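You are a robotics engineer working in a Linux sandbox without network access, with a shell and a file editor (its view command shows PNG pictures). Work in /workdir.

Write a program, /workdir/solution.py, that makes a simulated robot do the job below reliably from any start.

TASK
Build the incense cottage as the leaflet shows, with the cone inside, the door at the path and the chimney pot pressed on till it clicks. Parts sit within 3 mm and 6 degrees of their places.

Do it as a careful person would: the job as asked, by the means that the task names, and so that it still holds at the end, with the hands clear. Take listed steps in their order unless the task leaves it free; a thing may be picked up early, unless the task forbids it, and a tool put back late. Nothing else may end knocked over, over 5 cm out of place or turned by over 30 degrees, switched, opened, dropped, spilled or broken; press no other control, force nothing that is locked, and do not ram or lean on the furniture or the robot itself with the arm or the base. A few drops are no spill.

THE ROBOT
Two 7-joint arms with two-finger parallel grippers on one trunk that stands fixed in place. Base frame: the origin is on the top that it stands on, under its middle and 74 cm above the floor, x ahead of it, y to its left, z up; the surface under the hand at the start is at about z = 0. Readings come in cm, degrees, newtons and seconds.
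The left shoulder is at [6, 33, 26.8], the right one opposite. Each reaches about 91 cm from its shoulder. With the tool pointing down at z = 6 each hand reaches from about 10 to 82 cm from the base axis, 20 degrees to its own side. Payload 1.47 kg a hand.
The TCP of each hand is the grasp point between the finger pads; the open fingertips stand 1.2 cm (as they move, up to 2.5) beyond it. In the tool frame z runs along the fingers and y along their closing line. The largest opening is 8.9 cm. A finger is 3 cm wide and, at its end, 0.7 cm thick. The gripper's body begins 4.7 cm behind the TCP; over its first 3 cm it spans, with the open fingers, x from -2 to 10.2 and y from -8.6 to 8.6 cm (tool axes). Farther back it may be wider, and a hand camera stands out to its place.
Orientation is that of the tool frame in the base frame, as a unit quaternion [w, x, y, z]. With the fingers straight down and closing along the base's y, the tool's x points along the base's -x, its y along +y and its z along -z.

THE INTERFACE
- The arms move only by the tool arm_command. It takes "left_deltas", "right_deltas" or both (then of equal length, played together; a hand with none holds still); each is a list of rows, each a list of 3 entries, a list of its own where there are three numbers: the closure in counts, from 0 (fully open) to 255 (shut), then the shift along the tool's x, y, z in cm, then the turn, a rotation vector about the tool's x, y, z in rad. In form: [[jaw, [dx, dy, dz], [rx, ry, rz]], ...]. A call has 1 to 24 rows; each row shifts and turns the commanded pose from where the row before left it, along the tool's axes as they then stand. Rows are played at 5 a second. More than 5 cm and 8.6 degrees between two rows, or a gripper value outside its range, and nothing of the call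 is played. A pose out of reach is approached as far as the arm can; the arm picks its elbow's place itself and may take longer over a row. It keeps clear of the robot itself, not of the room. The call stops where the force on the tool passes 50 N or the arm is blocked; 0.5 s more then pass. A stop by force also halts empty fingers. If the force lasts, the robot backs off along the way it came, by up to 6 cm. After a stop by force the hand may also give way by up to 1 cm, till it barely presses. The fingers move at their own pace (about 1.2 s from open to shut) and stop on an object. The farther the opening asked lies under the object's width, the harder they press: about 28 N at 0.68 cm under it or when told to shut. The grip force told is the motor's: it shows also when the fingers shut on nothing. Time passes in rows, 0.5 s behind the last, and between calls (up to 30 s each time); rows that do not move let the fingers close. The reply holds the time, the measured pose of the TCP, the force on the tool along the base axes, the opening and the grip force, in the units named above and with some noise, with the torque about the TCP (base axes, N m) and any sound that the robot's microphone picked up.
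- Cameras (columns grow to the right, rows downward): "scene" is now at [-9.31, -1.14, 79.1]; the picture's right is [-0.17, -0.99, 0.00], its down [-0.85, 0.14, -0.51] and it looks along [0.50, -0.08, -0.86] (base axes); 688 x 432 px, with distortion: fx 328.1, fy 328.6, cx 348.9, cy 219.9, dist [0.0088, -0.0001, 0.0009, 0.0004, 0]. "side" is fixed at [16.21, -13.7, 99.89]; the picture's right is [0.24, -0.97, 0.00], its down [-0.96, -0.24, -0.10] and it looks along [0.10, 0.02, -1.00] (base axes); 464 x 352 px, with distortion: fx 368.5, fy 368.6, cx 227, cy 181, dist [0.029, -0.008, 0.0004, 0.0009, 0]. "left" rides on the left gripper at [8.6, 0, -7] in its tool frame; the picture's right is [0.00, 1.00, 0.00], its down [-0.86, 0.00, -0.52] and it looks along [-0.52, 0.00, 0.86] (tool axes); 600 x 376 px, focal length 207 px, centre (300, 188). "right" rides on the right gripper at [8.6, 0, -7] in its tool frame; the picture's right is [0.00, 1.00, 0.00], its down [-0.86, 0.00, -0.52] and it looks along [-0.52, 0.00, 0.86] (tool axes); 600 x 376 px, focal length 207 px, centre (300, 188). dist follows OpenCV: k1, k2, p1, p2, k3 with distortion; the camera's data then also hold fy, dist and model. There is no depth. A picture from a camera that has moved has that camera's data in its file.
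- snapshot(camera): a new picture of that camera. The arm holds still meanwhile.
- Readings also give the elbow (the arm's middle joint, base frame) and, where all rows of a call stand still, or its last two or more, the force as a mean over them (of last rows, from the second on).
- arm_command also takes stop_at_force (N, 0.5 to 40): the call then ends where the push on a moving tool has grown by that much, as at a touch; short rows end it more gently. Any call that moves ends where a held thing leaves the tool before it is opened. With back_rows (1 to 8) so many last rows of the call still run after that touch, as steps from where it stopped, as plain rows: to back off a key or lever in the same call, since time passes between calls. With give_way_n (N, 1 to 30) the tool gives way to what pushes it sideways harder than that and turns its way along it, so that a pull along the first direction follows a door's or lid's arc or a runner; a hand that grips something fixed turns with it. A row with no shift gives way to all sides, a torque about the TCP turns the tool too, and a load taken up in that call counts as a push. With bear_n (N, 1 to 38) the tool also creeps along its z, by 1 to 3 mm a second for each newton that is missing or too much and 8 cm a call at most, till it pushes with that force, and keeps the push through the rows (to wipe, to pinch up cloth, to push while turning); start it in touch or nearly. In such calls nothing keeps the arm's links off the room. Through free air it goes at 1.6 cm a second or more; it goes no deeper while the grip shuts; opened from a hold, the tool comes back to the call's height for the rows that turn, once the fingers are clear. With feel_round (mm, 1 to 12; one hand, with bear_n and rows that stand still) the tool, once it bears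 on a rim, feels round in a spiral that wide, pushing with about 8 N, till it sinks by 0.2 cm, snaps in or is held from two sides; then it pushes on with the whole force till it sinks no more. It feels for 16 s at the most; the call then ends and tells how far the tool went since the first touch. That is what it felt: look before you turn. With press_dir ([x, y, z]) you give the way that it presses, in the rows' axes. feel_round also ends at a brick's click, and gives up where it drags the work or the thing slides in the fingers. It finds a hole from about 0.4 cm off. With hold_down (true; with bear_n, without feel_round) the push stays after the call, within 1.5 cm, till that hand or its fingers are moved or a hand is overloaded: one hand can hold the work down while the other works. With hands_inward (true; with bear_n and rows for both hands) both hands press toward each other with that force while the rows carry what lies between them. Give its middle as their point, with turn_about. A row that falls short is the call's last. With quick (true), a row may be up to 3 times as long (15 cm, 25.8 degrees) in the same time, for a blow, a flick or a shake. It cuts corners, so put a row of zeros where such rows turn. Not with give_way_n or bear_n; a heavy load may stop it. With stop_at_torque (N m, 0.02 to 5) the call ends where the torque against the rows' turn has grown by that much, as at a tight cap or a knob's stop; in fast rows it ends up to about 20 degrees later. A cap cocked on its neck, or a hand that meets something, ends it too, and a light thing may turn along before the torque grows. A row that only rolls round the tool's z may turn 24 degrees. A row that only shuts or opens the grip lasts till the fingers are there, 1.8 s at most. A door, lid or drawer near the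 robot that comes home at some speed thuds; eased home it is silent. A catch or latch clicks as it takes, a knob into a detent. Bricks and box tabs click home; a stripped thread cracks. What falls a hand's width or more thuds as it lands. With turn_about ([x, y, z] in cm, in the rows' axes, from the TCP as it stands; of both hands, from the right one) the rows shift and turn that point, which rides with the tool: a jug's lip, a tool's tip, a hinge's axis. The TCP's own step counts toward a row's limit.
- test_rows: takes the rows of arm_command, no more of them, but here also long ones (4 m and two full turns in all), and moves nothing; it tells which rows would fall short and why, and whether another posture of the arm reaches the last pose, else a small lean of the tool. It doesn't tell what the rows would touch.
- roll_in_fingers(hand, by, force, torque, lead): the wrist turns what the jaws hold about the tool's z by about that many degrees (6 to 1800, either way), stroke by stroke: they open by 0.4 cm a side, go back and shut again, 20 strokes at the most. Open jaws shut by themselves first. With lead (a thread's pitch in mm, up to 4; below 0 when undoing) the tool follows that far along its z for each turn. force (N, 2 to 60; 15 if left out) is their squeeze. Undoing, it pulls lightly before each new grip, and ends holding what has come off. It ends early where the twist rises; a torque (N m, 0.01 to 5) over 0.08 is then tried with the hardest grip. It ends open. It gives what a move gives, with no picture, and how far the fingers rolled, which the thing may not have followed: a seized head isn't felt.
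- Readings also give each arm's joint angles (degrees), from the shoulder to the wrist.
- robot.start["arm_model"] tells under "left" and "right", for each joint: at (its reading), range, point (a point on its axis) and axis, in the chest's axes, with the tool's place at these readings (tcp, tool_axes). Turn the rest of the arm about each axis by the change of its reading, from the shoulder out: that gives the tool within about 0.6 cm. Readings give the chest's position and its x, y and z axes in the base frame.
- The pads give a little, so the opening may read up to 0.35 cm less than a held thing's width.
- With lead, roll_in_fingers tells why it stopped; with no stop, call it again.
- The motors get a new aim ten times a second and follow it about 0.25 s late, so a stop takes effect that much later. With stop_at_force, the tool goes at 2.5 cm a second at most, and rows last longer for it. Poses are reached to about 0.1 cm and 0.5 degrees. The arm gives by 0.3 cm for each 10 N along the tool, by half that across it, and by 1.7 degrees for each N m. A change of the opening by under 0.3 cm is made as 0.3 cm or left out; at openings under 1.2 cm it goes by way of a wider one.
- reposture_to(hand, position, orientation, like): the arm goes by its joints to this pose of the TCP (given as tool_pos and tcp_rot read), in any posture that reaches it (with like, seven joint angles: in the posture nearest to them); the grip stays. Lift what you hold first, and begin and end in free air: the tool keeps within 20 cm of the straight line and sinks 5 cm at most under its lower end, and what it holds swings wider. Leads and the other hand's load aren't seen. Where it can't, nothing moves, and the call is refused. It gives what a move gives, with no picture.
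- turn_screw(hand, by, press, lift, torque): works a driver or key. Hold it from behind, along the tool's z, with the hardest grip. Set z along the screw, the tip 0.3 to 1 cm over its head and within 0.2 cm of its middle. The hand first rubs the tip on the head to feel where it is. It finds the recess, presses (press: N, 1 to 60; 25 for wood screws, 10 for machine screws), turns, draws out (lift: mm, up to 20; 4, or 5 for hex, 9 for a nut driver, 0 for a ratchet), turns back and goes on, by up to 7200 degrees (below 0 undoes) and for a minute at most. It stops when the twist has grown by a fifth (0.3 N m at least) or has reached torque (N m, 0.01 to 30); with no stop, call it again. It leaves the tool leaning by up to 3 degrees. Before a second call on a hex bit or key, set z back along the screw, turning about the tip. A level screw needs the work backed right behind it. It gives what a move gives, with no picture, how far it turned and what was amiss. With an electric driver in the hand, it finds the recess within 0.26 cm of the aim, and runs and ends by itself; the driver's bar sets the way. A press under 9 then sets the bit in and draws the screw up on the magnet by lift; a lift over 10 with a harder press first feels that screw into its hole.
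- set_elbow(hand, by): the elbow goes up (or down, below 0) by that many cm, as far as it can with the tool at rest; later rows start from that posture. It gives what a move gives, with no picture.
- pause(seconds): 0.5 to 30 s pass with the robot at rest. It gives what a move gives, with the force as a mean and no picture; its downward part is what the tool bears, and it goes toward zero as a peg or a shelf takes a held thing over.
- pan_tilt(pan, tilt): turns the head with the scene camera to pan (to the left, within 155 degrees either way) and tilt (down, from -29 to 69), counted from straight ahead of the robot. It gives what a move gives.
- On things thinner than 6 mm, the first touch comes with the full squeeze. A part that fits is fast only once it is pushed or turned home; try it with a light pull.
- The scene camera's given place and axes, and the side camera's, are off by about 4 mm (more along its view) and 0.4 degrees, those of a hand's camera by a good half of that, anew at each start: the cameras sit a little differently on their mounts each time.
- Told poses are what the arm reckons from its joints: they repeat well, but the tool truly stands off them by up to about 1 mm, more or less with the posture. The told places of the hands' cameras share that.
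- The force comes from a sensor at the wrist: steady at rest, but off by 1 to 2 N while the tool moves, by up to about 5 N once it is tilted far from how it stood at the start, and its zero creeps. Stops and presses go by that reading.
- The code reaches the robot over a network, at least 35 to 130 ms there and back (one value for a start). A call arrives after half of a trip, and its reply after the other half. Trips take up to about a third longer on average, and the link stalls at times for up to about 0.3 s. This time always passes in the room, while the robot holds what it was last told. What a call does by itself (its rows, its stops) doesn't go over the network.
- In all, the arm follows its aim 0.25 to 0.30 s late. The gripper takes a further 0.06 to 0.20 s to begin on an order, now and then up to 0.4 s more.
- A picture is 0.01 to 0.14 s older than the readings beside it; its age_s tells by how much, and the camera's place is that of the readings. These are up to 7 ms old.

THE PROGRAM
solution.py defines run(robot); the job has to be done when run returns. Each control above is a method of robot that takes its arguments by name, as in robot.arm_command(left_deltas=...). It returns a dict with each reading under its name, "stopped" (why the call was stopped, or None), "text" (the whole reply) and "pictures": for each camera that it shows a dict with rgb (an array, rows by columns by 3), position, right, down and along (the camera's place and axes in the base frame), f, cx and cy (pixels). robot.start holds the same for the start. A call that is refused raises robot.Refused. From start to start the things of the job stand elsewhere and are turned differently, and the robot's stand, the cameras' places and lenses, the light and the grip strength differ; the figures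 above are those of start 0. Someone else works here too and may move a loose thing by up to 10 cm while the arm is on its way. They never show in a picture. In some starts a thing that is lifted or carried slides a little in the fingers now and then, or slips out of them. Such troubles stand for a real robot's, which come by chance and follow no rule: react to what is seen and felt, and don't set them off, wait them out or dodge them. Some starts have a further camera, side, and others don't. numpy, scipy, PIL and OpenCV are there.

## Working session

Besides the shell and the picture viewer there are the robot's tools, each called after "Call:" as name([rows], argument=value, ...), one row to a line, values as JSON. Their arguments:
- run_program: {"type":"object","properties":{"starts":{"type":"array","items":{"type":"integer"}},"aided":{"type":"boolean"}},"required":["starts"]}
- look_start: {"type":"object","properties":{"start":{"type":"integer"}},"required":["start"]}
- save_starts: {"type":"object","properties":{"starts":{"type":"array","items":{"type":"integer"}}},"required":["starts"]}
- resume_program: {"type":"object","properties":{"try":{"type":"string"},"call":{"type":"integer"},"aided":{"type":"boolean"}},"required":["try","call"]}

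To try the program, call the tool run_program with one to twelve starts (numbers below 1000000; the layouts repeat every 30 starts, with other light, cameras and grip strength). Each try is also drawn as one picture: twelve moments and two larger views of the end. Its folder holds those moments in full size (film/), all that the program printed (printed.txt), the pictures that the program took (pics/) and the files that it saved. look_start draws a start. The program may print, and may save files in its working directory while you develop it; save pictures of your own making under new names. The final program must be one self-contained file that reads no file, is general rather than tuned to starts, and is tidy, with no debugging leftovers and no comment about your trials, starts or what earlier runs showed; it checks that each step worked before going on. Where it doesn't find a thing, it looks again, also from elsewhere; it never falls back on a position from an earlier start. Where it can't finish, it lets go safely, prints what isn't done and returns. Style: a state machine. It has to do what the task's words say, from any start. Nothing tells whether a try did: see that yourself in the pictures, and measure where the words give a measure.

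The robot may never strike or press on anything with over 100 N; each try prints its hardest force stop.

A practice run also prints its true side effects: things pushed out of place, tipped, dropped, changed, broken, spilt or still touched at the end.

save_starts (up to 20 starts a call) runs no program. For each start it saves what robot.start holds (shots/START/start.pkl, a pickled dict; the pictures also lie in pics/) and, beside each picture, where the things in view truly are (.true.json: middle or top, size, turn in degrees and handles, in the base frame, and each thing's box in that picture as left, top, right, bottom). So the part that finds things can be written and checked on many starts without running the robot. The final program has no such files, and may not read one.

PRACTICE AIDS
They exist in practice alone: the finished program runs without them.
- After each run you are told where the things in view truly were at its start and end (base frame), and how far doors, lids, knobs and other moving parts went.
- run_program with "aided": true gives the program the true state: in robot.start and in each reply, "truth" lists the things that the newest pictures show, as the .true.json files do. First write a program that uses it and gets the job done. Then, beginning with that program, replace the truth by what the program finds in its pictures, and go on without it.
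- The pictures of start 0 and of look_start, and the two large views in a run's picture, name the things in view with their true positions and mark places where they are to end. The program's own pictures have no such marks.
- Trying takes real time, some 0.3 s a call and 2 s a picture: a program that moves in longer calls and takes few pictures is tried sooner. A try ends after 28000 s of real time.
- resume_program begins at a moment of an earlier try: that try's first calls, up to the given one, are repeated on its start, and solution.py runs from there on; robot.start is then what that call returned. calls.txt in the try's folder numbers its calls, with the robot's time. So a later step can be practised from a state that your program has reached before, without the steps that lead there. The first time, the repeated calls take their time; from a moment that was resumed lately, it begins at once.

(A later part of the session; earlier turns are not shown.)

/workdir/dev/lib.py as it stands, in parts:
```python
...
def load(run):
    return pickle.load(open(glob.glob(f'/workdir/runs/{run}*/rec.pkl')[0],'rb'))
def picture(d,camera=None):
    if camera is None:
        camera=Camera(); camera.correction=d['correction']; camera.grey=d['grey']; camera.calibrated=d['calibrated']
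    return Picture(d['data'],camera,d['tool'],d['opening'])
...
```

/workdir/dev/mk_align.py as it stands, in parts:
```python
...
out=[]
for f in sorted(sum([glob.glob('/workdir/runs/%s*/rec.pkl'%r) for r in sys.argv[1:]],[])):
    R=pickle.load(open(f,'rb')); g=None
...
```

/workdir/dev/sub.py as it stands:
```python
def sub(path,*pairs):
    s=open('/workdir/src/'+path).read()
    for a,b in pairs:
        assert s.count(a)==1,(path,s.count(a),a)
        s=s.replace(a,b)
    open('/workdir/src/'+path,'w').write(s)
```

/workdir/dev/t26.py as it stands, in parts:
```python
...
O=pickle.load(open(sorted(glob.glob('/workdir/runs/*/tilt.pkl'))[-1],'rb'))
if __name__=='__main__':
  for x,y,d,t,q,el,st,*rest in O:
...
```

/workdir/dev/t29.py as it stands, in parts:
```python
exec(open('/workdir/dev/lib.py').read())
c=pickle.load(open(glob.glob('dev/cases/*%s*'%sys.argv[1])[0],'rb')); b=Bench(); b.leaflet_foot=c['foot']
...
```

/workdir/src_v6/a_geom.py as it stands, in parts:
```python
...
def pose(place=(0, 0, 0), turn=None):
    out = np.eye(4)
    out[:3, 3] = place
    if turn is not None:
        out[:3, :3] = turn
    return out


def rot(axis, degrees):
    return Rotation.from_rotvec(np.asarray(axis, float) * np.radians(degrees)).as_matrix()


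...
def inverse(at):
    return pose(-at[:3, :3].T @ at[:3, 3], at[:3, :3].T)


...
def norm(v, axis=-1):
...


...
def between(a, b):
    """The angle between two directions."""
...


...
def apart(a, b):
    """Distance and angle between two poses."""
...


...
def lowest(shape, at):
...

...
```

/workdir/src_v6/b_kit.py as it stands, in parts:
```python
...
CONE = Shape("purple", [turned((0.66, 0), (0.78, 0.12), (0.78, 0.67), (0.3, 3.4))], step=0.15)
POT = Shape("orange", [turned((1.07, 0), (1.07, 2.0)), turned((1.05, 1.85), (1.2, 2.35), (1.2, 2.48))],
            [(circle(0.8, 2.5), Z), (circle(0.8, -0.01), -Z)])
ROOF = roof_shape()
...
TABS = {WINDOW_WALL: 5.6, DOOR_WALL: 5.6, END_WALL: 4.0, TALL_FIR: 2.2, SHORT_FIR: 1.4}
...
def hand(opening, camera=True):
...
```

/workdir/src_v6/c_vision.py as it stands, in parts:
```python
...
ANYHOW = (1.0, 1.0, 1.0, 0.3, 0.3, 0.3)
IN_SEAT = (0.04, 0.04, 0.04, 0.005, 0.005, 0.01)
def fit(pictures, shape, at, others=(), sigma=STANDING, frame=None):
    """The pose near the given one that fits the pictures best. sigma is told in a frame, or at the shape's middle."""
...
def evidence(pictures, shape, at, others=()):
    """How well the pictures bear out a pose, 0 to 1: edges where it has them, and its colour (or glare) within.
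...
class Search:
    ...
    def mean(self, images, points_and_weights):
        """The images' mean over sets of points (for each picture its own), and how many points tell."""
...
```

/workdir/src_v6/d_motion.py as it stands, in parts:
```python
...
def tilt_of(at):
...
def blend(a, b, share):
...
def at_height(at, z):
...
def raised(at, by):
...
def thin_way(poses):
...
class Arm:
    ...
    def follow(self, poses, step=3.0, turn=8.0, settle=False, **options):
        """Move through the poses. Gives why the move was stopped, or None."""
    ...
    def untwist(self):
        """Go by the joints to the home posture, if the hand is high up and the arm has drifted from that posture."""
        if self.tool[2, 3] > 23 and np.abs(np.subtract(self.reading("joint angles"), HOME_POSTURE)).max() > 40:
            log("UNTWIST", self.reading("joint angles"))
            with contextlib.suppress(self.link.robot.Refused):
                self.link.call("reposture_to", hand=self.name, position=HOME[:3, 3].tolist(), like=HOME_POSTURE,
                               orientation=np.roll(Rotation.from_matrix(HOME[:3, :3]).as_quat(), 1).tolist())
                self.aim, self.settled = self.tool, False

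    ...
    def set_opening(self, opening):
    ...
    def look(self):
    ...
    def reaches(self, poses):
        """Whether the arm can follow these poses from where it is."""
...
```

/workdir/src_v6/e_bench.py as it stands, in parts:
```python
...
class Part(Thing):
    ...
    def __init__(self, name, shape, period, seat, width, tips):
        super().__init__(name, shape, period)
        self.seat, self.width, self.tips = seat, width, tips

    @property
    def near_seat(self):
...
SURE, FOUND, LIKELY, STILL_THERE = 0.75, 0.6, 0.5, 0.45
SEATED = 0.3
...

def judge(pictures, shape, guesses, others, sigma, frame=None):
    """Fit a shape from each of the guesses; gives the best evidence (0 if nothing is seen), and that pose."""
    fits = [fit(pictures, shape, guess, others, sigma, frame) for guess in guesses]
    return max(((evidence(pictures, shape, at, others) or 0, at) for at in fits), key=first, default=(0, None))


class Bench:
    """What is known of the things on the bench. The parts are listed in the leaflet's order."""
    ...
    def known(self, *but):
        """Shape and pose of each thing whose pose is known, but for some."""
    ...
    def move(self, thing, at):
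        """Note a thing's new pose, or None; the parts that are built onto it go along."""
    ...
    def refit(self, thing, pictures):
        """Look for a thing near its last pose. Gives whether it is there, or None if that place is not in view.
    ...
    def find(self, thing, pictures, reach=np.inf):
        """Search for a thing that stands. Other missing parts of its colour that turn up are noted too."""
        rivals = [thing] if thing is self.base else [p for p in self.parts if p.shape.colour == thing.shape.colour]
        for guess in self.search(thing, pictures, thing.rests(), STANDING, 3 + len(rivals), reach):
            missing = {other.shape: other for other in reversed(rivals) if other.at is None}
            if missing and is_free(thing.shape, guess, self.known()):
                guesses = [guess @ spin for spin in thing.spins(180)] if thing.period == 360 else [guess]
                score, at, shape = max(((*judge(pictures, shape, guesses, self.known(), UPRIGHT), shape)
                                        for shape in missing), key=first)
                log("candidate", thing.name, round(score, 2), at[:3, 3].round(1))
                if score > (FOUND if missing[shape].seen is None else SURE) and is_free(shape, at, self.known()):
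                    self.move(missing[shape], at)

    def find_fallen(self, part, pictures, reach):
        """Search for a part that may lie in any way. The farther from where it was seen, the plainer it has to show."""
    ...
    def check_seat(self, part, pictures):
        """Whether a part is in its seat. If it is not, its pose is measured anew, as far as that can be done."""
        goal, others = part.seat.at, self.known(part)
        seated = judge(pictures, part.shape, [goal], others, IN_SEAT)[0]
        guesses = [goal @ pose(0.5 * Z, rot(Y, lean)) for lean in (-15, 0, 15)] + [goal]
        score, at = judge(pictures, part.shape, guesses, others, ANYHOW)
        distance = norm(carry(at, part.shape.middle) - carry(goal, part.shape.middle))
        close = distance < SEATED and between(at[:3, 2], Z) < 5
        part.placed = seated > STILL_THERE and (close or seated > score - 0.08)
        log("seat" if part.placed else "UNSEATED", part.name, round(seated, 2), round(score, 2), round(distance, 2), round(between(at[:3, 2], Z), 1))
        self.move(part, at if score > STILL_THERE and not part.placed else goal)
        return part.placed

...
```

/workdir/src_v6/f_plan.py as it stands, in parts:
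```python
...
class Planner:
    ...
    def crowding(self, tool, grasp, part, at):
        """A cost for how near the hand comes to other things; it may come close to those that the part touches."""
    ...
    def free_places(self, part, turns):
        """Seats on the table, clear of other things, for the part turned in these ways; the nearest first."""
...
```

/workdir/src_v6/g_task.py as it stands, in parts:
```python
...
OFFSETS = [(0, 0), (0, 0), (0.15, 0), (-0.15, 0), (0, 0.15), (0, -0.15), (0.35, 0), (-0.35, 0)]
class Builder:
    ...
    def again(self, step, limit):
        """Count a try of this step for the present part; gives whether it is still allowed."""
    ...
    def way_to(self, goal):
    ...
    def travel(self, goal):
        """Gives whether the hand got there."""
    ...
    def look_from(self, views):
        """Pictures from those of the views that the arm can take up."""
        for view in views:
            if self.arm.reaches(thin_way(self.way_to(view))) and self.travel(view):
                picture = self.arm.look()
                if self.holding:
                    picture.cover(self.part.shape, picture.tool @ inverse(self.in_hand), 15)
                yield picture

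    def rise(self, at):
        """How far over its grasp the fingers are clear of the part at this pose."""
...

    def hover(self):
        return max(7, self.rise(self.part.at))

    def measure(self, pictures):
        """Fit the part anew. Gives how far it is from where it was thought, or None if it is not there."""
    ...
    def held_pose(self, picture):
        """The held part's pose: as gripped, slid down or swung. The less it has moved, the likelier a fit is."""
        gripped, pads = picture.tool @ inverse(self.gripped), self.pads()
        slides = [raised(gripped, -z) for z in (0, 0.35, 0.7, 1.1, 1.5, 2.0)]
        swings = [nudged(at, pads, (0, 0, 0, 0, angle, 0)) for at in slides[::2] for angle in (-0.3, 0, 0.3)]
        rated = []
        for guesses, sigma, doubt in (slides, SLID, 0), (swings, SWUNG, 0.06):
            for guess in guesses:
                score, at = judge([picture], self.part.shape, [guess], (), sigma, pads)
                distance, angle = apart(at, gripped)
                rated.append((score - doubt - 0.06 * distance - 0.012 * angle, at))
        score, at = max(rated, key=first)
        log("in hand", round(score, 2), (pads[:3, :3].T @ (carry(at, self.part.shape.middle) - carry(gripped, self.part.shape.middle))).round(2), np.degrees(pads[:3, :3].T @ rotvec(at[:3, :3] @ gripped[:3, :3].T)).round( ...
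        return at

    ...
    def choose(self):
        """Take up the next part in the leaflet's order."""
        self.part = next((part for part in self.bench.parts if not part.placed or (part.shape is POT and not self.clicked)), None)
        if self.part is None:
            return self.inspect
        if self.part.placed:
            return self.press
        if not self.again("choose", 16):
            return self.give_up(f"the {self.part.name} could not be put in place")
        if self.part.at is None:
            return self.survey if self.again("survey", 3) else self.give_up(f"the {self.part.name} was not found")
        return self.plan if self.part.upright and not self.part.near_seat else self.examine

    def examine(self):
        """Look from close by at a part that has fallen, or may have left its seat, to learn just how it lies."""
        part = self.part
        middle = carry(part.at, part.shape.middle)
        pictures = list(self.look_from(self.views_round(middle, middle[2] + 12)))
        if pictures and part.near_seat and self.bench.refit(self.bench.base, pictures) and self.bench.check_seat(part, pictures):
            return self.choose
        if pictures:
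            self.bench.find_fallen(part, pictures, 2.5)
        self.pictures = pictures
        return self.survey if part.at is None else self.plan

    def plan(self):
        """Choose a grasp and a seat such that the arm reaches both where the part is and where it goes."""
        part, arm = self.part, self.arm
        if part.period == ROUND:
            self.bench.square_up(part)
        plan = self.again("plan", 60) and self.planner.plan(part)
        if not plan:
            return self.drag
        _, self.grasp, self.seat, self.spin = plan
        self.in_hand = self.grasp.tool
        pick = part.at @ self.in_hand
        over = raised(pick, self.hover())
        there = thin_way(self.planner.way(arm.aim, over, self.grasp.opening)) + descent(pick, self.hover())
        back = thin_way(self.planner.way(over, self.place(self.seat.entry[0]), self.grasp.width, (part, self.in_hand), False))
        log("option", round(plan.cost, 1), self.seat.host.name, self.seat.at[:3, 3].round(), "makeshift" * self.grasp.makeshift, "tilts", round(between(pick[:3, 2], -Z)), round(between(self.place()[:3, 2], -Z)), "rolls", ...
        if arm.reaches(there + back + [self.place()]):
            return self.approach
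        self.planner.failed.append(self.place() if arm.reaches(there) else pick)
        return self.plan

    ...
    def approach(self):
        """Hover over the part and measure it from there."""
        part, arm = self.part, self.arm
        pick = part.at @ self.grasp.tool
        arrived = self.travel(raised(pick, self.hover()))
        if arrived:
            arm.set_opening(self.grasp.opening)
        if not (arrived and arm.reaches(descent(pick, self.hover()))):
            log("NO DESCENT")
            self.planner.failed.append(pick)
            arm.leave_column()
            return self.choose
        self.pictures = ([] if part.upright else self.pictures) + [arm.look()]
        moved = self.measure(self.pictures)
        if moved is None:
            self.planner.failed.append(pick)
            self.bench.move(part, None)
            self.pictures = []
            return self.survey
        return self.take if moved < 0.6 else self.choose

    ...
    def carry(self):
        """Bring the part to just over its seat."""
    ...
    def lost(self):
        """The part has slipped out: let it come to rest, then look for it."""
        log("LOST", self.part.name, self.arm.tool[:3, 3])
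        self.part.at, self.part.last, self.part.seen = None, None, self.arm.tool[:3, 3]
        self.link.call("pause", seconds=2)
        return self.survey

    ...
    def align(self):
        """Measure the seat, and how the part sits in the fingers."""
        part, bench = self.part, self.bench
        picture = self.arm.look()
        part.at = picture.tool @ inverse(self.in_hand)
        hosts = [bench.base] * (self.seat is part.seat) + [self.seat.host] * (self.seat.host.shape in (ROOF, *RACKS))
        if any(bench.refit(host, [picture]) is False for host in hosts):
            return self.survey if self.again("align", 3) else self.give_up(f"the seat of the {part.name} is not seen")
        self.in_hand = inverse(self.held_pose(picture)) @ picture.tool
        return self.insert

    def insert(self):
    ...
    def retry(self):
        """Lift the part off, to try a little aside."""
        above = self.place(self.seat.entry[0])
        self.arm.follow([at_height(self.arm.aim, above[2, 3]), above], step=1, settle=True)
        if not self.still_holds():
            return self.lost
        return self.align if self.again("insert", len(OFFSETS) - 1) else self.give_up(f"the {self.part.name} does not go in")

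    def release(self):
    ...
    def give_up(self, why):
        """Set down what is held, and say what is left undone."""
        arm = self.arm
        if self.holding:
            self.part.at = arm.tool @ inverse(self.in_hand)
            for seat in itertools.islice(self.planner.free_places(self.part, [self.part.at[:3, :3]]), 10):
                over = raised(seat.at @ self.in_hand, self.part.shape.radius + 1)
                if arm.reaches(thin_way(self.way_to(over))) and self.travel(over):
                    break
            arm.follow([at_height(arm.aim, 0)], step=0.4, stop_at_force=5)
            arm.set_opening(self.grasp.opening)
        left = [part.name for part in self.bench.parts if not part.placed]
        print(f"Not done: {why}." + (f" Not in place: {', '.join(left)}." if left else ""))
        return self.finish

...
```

View /tmp/a.png

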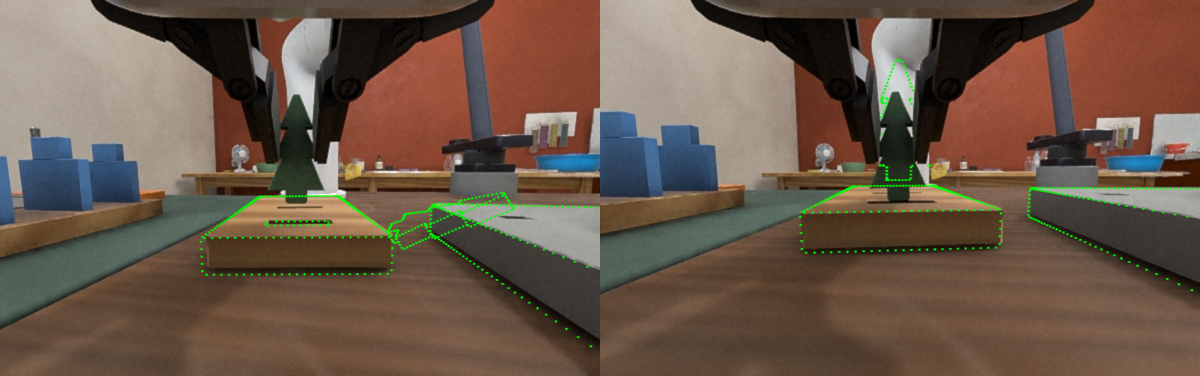

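```bash
cd /workdir && cat > /tmp/e.py <<'E'
exec(open('/workdir/dev/sub.py').read())
sub('d_motion.py',("HOME_POSTURE)).max() > 40","HOME_POSTURE)).max() > 65"))
sub('e_bench.py',
("""        self.seat, self.width, self.tips = seat, width, tips
""","""        self.seat, self.width, self.tips = seat, width, tips
        self.dropped = False
"""),
('''def judge(pictures''','''def misfit(shape, at, goal):
    """How far a pose is from a seat, 1 being the most for a seated part. One that has missed stands high or leans."""
    moves = carry(at, shape.corners) - carry(goal, shape.corners)
    return max(np.abs(moves[:, 2]).max() / SEATED, norm(moves.mean(axis=0)) / (2 * SEATED), between(at[:3, 2], Z) / 8)


def judge(pictures'''),
("""        goal, others = part.seat.at, self.known(part)
        seated = judge(pictures, part.shape, [goal], others, IN_SEAT)[0]
""","""        shape, goal, others = part.shape, part.seat.at, self.known(part)
        near = fit(pictures, shape, goal, others, IN_SEAT)
        seated = evidence(pictures, shape, blend(goal, near, 1 / max(1, misfit(shape, near, goal))), others) or 0
"""),
("""        score, at = judge(pictures, part.shape, guesses, others, ANYHOW)
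        distance = norm(carry(at, part.shape.middle) - carry(goal, part.shape.middle))
        close = distance < SEATED and between(at[:3, 2], Z) < 5
        part.placed = seated > STILL_THERE and (close or seated > score - 0.08)
""","""        score, at = judge(pictures, shape, guesses, others, ANYHOW)
        part.placed = max(seated, score * (misfit(shape, at, goal) < 1)) > max(STILL_THERE, score - 0.08)
"""),
("round(score, 2), round(distance, 2), round(between(at[:3, 2], Z), 1))","round(score, 2), round(misfit(shape, near, goal), 2), round(misfit(shape, at, goal), 2))"))
sub('g_task.py',
('''    def hover(self):''','''    def pick(self):
        """The tool's pose at the part, with the fingertips clear of the table."""
        tool = self.part.at @ self.grasp.tool
        return raised(tool, max(0, 0.12 - lowest(hand(self.grasp.width), tool)))

    def hover(self):'''),
("return self.plan if self.part.upright and not self.part.near_seat else self.examine","return self.examine if self.part.dropped or self.part.near_seat or not self.part.upright else self.plan"),
("""            self.bench.find_fallen(part, pictures, 2.5)
""","""            self.bench.find_fallen(part, pictures, 2.5)
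            part.dropped = part.at is None
"""),
("        pick = part.at @ self.in_hand\n","        pick = self.pick()\n"),
("""        pick = part.at @ self.grasp.tool
        arrived""","""        pick = self.pick()
        arrived"""),
("""        pick = part.at @ self.grasp.tool
        over = raised(pick, self.rise(part.at))
        stopped = (arm.follow([at_height(pick, arm.aim[2, 3]), raised(over, -1.5)], step=1.5)
                   or arm.follow([pick], step=0.4, settle=True, stop_at_force=6))
        moved = None if stopped else self.measure(self.pictures + [arm.look()])
        self.pictures = []
        if moved is not None and moved < 0.5:
            pick = part.at @ self.grasp.tool
""","""        pick = self.pick()
        over = raised(pick, self.rise(part.at))
        stopped = (arm.follow([at_height(pick, arm.aim[2, 3]), raised(over, -1.5)], step=1.5)
                   or arm.follow([pick], step=0.4, settle=True, stop_at_force=6))
        blocked = stopped and apart(arm.tool, pick)[0] > 0.3
        moved = None if blocked else self.measure(self.pictures + [arm.look()])
        self.pictures = []
        if moved is not None and moved < 0.5:
            pick = at_height(self.pick(), arm.tool[2, 3] + 0.15) if stopped else self.pick()
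"""),
("""        self.part.at, self.part.last, self.part.seen = None, None, self.arm.tool[:3, 3]
""","""        part = self.part
        part.at, part.last, part.seen, part.dropped = None, None, self.arm.tool[:3, 3], True
"""),
('''        """Measure the seat, and how the part sits in the fingers."""''','''        """Measure how the part sits in the fingers, and the seat, unless the camera looks along the table."""'''),
("if any(bench.refit(host, [picture]) is False for host in hosts):","if tilt_of(picture.eye) < 66 and any(bench.refit(host, [picture]) is False for host in hosts):"),
("""        self.in_hand = inverse(self.held_pose(picture)) @ picture.tool
        return self.insert
""","""        score, at = self.held_pose(picture)
        self.in_hand = inverse(at) @ picture.tool
        return self.insert if score > 0.2 or not self.tries[part, "insert"] else self.start_over
"""),
('''        """The held part's pose: as gripped, slid down or swung. The less it has moved, the likelier a fit is."""''','''        """The held part's score and pose: as gripped, slid down or swung. The less it has moved, the likelier."""'''),
("""round(1))
        return at
""","""round(1))
        return score, at

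    def set_down(self):
        """Lower the held part onto a free place of the table, and let go."""
        part, arm = self.part, self.arm
        part.at = arm.tool @ inverse(self.in_hand)
        for seat in itertools.islice(self.planner.free_places(part, [part.at[:3, :3]]), 30):
            tool = raised(seat.at, 1) @ self.in_hand
            over = raised(tool, part.shape.radius)
            if (self.planner.crowding(tool, self.grasp, part, seat.at) < np.inf
                    and arm.reaches(thin_way(self.way_to(over))) and self.travel(over)):
                break
        arm.follow([at_height(arm.aim, 0)], step=0.4, stop_at_force=5)
        arm.set_opening(self.grasp.opening)
        self.holding = False
"""),
("""len(OFFSETS) - 1) else self.give_up(f"the {self.part.name} does not go in")
""","""len(OFFSETS) - 1) else self.start_over

    def start_over(self):
        \"\"\"The part does not go in as it is held: lay it down, to be gripped anew.\"\"\"
        if not self.again("start over", 2):
            return self.give_up(f"the {self.part.name} does not go in")
        self.set_down()
        return self.lost
"""),
('''"""The part has slipped out: let it''','''"""The part has left the fingers: let it'''),
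("""        arm = self.arm
        if self.holding:
            self.part.at = arm.tool @ inverse(self.in_hand)
            for seat in itertools.islice(self.planner.free_places(self.part, [self.part.at[:3, :3]]), 10):
                over = raised(seat.at @ self.in_hand, self.part.shape.radius + 1)
                if arm.reaches(thin_way(self.way_to(over))) and self.travel(over):
                    break
            arm.follow([at_height(arm.aim, 0)], step=0.4, stop_at_force=5)
            arm.set_opening(self.grasp.opening)
""","""        if self.holding:
            self.set_down()
"""))
E
python3 /tmp/e.py; cat > dev/t30.py <<'E'
# check_seat on recorded pictures: false alarms, and misses when the seat is lowered/tilted artificially
exec(open('/workdir/dev/lib.py').read())
import multiprocessing
L=[]
def log(*a): L.append(a)
def one(f):
    R=pickle.load(open(f,'rb')); out=[]
    for ck,g in itertools.groupby(R,key=lambda d:d.get('ck')):
        g=list(g); st=g[0]['state']
        if st not in ('verify','inspect','examine'): continue
        b=Bench()
        for t,(n,at,placed) in zip(b.things,g[0]['things']): t.at=at; t.placed=bool(placed)
        P=[picture(d) for d in g]; b.refit(b.base,P)
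        for p in b.parts:
            if p.at is None or not p.near_seat or (st!='inspect' and p.name!=g[0]['part']) or (st=='inspect' and b.parts.index(p)<6): continue
            keep=p.at,p.placed,p.seat.local; res=[]
            d={ROOF:0.6,POT:0.85,CONE:0.7}.get(p.shape,0.85); w=p.shape.corners[:,0].max() if p.shape not in TABS else TABS[p.shape]/2
            a=min(20,np.degrees(d/2/w))
            for mod in (pose(),pose(-d*Z),inverse(pose((0.25,0,d/2),rot(Y,a)))):
                p.seat.local=keep[2]@mod; r=b.check_seat(p,P); res.append((bool(r),)+tuple(float(v) for v in L[-1][2:])); p.seat.local=keep[2]; p.placed=keep[1]; b.move(p,keep[0])
            out.append((f[5:16],ck,st,p.name,res))
    return out
if __name__=='__main__':
  C=collections.defaultdict(lambda:[0,0,0,0])
  with multiprocessing.Pool(2) as pool:
    for out in pool.imap(one,sorted(glob.glob('runs/%s*/rec.pkl'%sys.argv[1]))):
        for run,ck,st,n,res in out:
            c=C[n]; c[0]+=1; c[1]+=not res[0][0]; c[2]+=res[1][0]; c[3]+=res[2][0]
            if not res[0][0]: print('ALARM',run,ck,st,n,res[0][1:])
            for k in (1,2):
                if res[k][0]: print('MISS%d'%k,run,ck,st,n,res[k][1:])
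  print(dict(C))
E
timeout 570 python3 dev/t30.py "0[34][39]"
```

```text
MISS1 039_start61 208 verify roof (0.88, 0.95, 0.52, 0.2)
MISS1 039_start61 222 examine outer end wall (0.94, 0.99, 0.19, 1.7)
MISS1 039_start61 249 examine outer end wall (0.96, 0.9, 0.28, 0.5)
MISS1 039_start61 255 examine two-window wall (0.84, 0.93, 0.05, 2.6)
ALARM 043_start66 91 verify chimney pot (0.55, 0.75, 0.34, 6.0)
ALARM 043_start67 12 verify burner cup (0.73, 0.86, 0.16, 5.5)
ALARM 043_start67 68 examine two-window wall (0.43, 0.45, 0.55, 3.2)
MISS2 043_start67 68 examine two-window wall (0.57, 0.54, 0.13, 10.7)
MISS1 043_start67 84 verify roof (0.79, 0.87, 0.36, 0.4)
ALARM 043_start67 154 examine chimney pot (0.77, 0.93, 0.32, 2.7)
ALARM 043_start67 162 verify chimney pot (0.34, 0.92, 0.42, 2.4)
MISS1 043_start68 100 verify roof (0.9, 0.93, 0.54, 0.0)
MISS2 043_start68 100 verify roof (0.88, 0.93, 0.32, 0.0)
MISS1 043_start68 211 inspect roof (0.95, 0.96, 0.57, 0.2)
MISS2 043_start68 211 inspect roof (0.92, 0.96, 0.3, 0.2)
{'burner cup': [9, 1, 0, 0], 'incense cone': [7, 0, 0, 0], 'two-window wall': [10, 1, 1, 1], 'outer end wall': [9, 0, 2, 0], 'inner end wall': [7, 0, 0, 0], 'door wall': [8, 0, 0, 0], 'roof': [8, 0, 4, 2], 'chimney pot': [10, 3, 0, 0], 'short fir': [3, 0, 0, 0], 'tall fir': [2, 0, 0, 0]}  File "/tmp/e.py", line 78
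    ""","""round(1))
        ^^^^^^^^^^^^
SyntaxError: invalid syntax. Perhaps you forgot a comma?
```

```bash
cd /workdir && ls && wc -l src/*.py && cat /tmp/e.py
```

```text
build.sh
dev
pics
runs
shots
solution.py
solution_v6.py
src
src_v1
src_v2
src_v3
src_v4
src_v6
start0
tab.py
tab.txt
view
  234 src/a_geom.py
  108 src/b_kit.py
  373 src/c_vision.py
  215 src/d_motion.py
  308 src/e_bench.py
  252 src/f_plan.py
  461 src/g_task.py
 1951 total
exec(open('/workdir/dev/sub.py').read())
sub('d_motion.py',("HOME_POSTURE)).max() > 40","HOME_POSTURE)).max() > 65"))
sub('e_bench.py',
("""        self.seat, self.width, self.tips = seat, width, tips
""","""        self.seat, self.width, self.tips = seat, width, tips
        self.dropped = False
"""),
('''def judge(pictures''','''def misfit(shape, at, goal):
    """How far a pose is from a seat, 1 being the most for a seated part. One that has missed stands high or leans."""
    moves = carry(at, shape.corners) - carry(goal, shape.corners)
    return max(np.abs(moves[:, 2]).max() / SEATED, norm(moves.mean(axis=0)) / (2 * SEATED), between(at[:3, 2], Z) / 8)


def judge(pictures'''),
("""        goal, others = part.seat.at, self.known(part)
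        seated = judge(pictures, part.shape, [goal], others, IN_SEAT)[0]
""","""        shape, goal, others = part.shape, part.seat.at, self.known(part)
        near = fit(pictures, shape, goal, others, IN_SEAT)
        seated = evidence(pictures, shape, blend(goal, near, 1 / max(1, misfit(shape, near, goal))), others) or 0
"""),
("""        score, at = judge(pictures, part.shape, guesses, others, ANYHOW)
        distance = norm(carry(at, part.shape.middle) - carry(goal, part.shape.middle))
        close = distance < SEATED and between(at[:3, 2], Z) < 5
        part.placed = seated > STILL_THERE and (close or seated > score - 0.08)
""","""        score, at = judge(pictures, shape, guesses, others, ANYHOW)
        part.placed = max(seated, score * (misfit(shape, at, goal) < 1)) > max(STILL_THERE, score - 0.08)
"""),
("round(score, 2), round(distance, 2), round(between(at[:3, 2], Z), 1))","round(score, 2), round(misfit(shape, near, goal), 2), round(misfit(shape, at, goal), 2))"))
sub('g_task.py',
('''    def hover(self):''','''    def pick(self):
        """The tool's pose at the part, with the fingertips clear of the table."""
        tool = self.part.at @ self.grasp.tool
        return raised(tool, max(0, 0.12 - lowest(hand(self.grasp.width), tool)))

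    def hover(self):'''),
("return self.plan if self.part.upright and not self.part.near_seat else self.examine","return self.examine if self.part.dropped or self.part.near_seat or not self.part.upright else self.plan"),
("""            self.bench.find_fallen(part, pictures, 2.5)
""","""            self.bench.find_fallen(part, pictures, 2.5)
            part.dropped = part.at is None
"""),
("        pick = part.at @ self.in_hand\n","        pick = self.pick()\n"),
("""        pick = part.at @ self.grasp.tool
        arrived""","""        pick = self.pick()
        arrived"""),
("""        pick = part.at @ self.grasp.tool
        over = raised(pick, self.rise(part.at))
        stopped = (arm.follow([at_height(pick, arm.aim[2, 3]), raised(over, -1.5)], step=1.5)
                   or arm.follow([pick], step=0.4, settle=True, stop_at_force=6))
        moved = None if stopped else self.measure(self.pictures + [arm.look()])
        self.pictures = []
        if moved is not None and moved < 0.5:
            pick = part.at @ self.grasp.tool
""","""        pick = self.pick()
        over = raised(pick, self.rise(part.at))
        stopped = (arm.follow([at_height(pick, arm.aim[2, 3]), raised(over, -1.5)], step=1.5)
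                   or arm.follow([pick], step=0.4, settle=True, stop_at_force=6))
        blocked = stopped and apart(arm.tool, pick)[0] > 0.3
        moved = None if blocked else self.measure(self.pictures + [arm.look()])
        self.pictures = []
        if moved is not None and moved < 0.5:
            pick = at_height(self.pick(), arm.tool[2, 3] + 0.15) if stopped else self.pick()
"""),
("""        self.part.at, self.part.last, self.part.seen = None, None, self.arm.tool[:3, 3]
""","""        part = self.part
        part.at, part.last, part.seen, part.dropped = None, None, self.arm.tool[:3, 3], True
"""),
('''        """Measure the seat, and how the part sits in the fingers."""''','''        """Measure how the part sits in the fingers, and the seat, unless the camera looks along the table."""'''),
("if any(bench.refit(host, [picture]) is False for host in hosts):","if tilt_of(picture.eye) < 66 and any(bench.refit(host, [picture]) is False for host in hosts):"),
("""        self.in_hand = inverse(self.held_pose(picture)) @ picture.tool
        return self.insert
""","""        score, at = self.held_pose(picture)
        self.in_hand = inverse(at) @ picture.tool
        return self.insert if score > 0.2 or not self.tries[part, "insert"] else self.start_over
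"""),
('''        """The held part's pose: as gripped, slid down or swung. The less it has moved, the likelier a fit is."""''','''        """The held part's score and pose: as gripped, slid down or swung. The less it has moved, the likelier."""'''),
("""round(1))
        return at
""","""round(1))
        return score, at

    def set_down(self):
        """Lower the held part onto a free place of the table, and let go."""
        part, arm = self.part, self.arm
        part.at = arm.tool @ inverse(self.in_hand)
        for seat in itertools.islice(self.planner.free_places(part, [part.at[:3, :3]]), 30):
            tool = raised(seat.at, 1) @ self.in_hand
            over = raised(tool, part.shape.radius)
            if (self.planner.crowding(tool, self.grasp, part, seat.at) < np.inf
                    and arm.reaches(thin_way(self.way_to(over))) and self.travel(over)):
                break
        arm.follow([at_height(arm.aim, 0)], step=0.4, stop_at_force=5)
        arm.set_opening(self.grasp.opening)
        self.holding = False
"""),
("""len(OFFSETS) - 1) else self.give_up(f"the {self.part.name} does not go in")
""","""len(OFFSETS) - 1) else self.start_over

    def start_over(self):
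        \"\"\"The part does not go in as it is held: lay it down, to be gripped anew.\"\"\"
        if not self.again("start over", 2):
            return self.give_up(f"the {self.part.name} does not go in")
        self.set_down()
        return self.lost
"""),
('''"""The part has slipped out: let it''','''"""The part has left the fingers: let it'''),
("""        arm = self.arm
        if self.holding:
            self.part.at = arm.tool @ inverse(self.in_hand)
            for seat in itertools.islice(self.planner.free_places(self.part, [self.part.at[:3, :3]]), 10):
                over = raised(seat.at @ self.in_hand, self.part.shape.radius + 1)
                if arm.reaches(thin_way(self.way_to(over))) and self.travel(over):
                    break
            arm.follow([at_height(arm.aim, 0)], step=0.4, stop_at_force=5)
            arm.set_opening(self.grasp.opening)
""","""        if self.holding:
            self.set_down()
"""))
```

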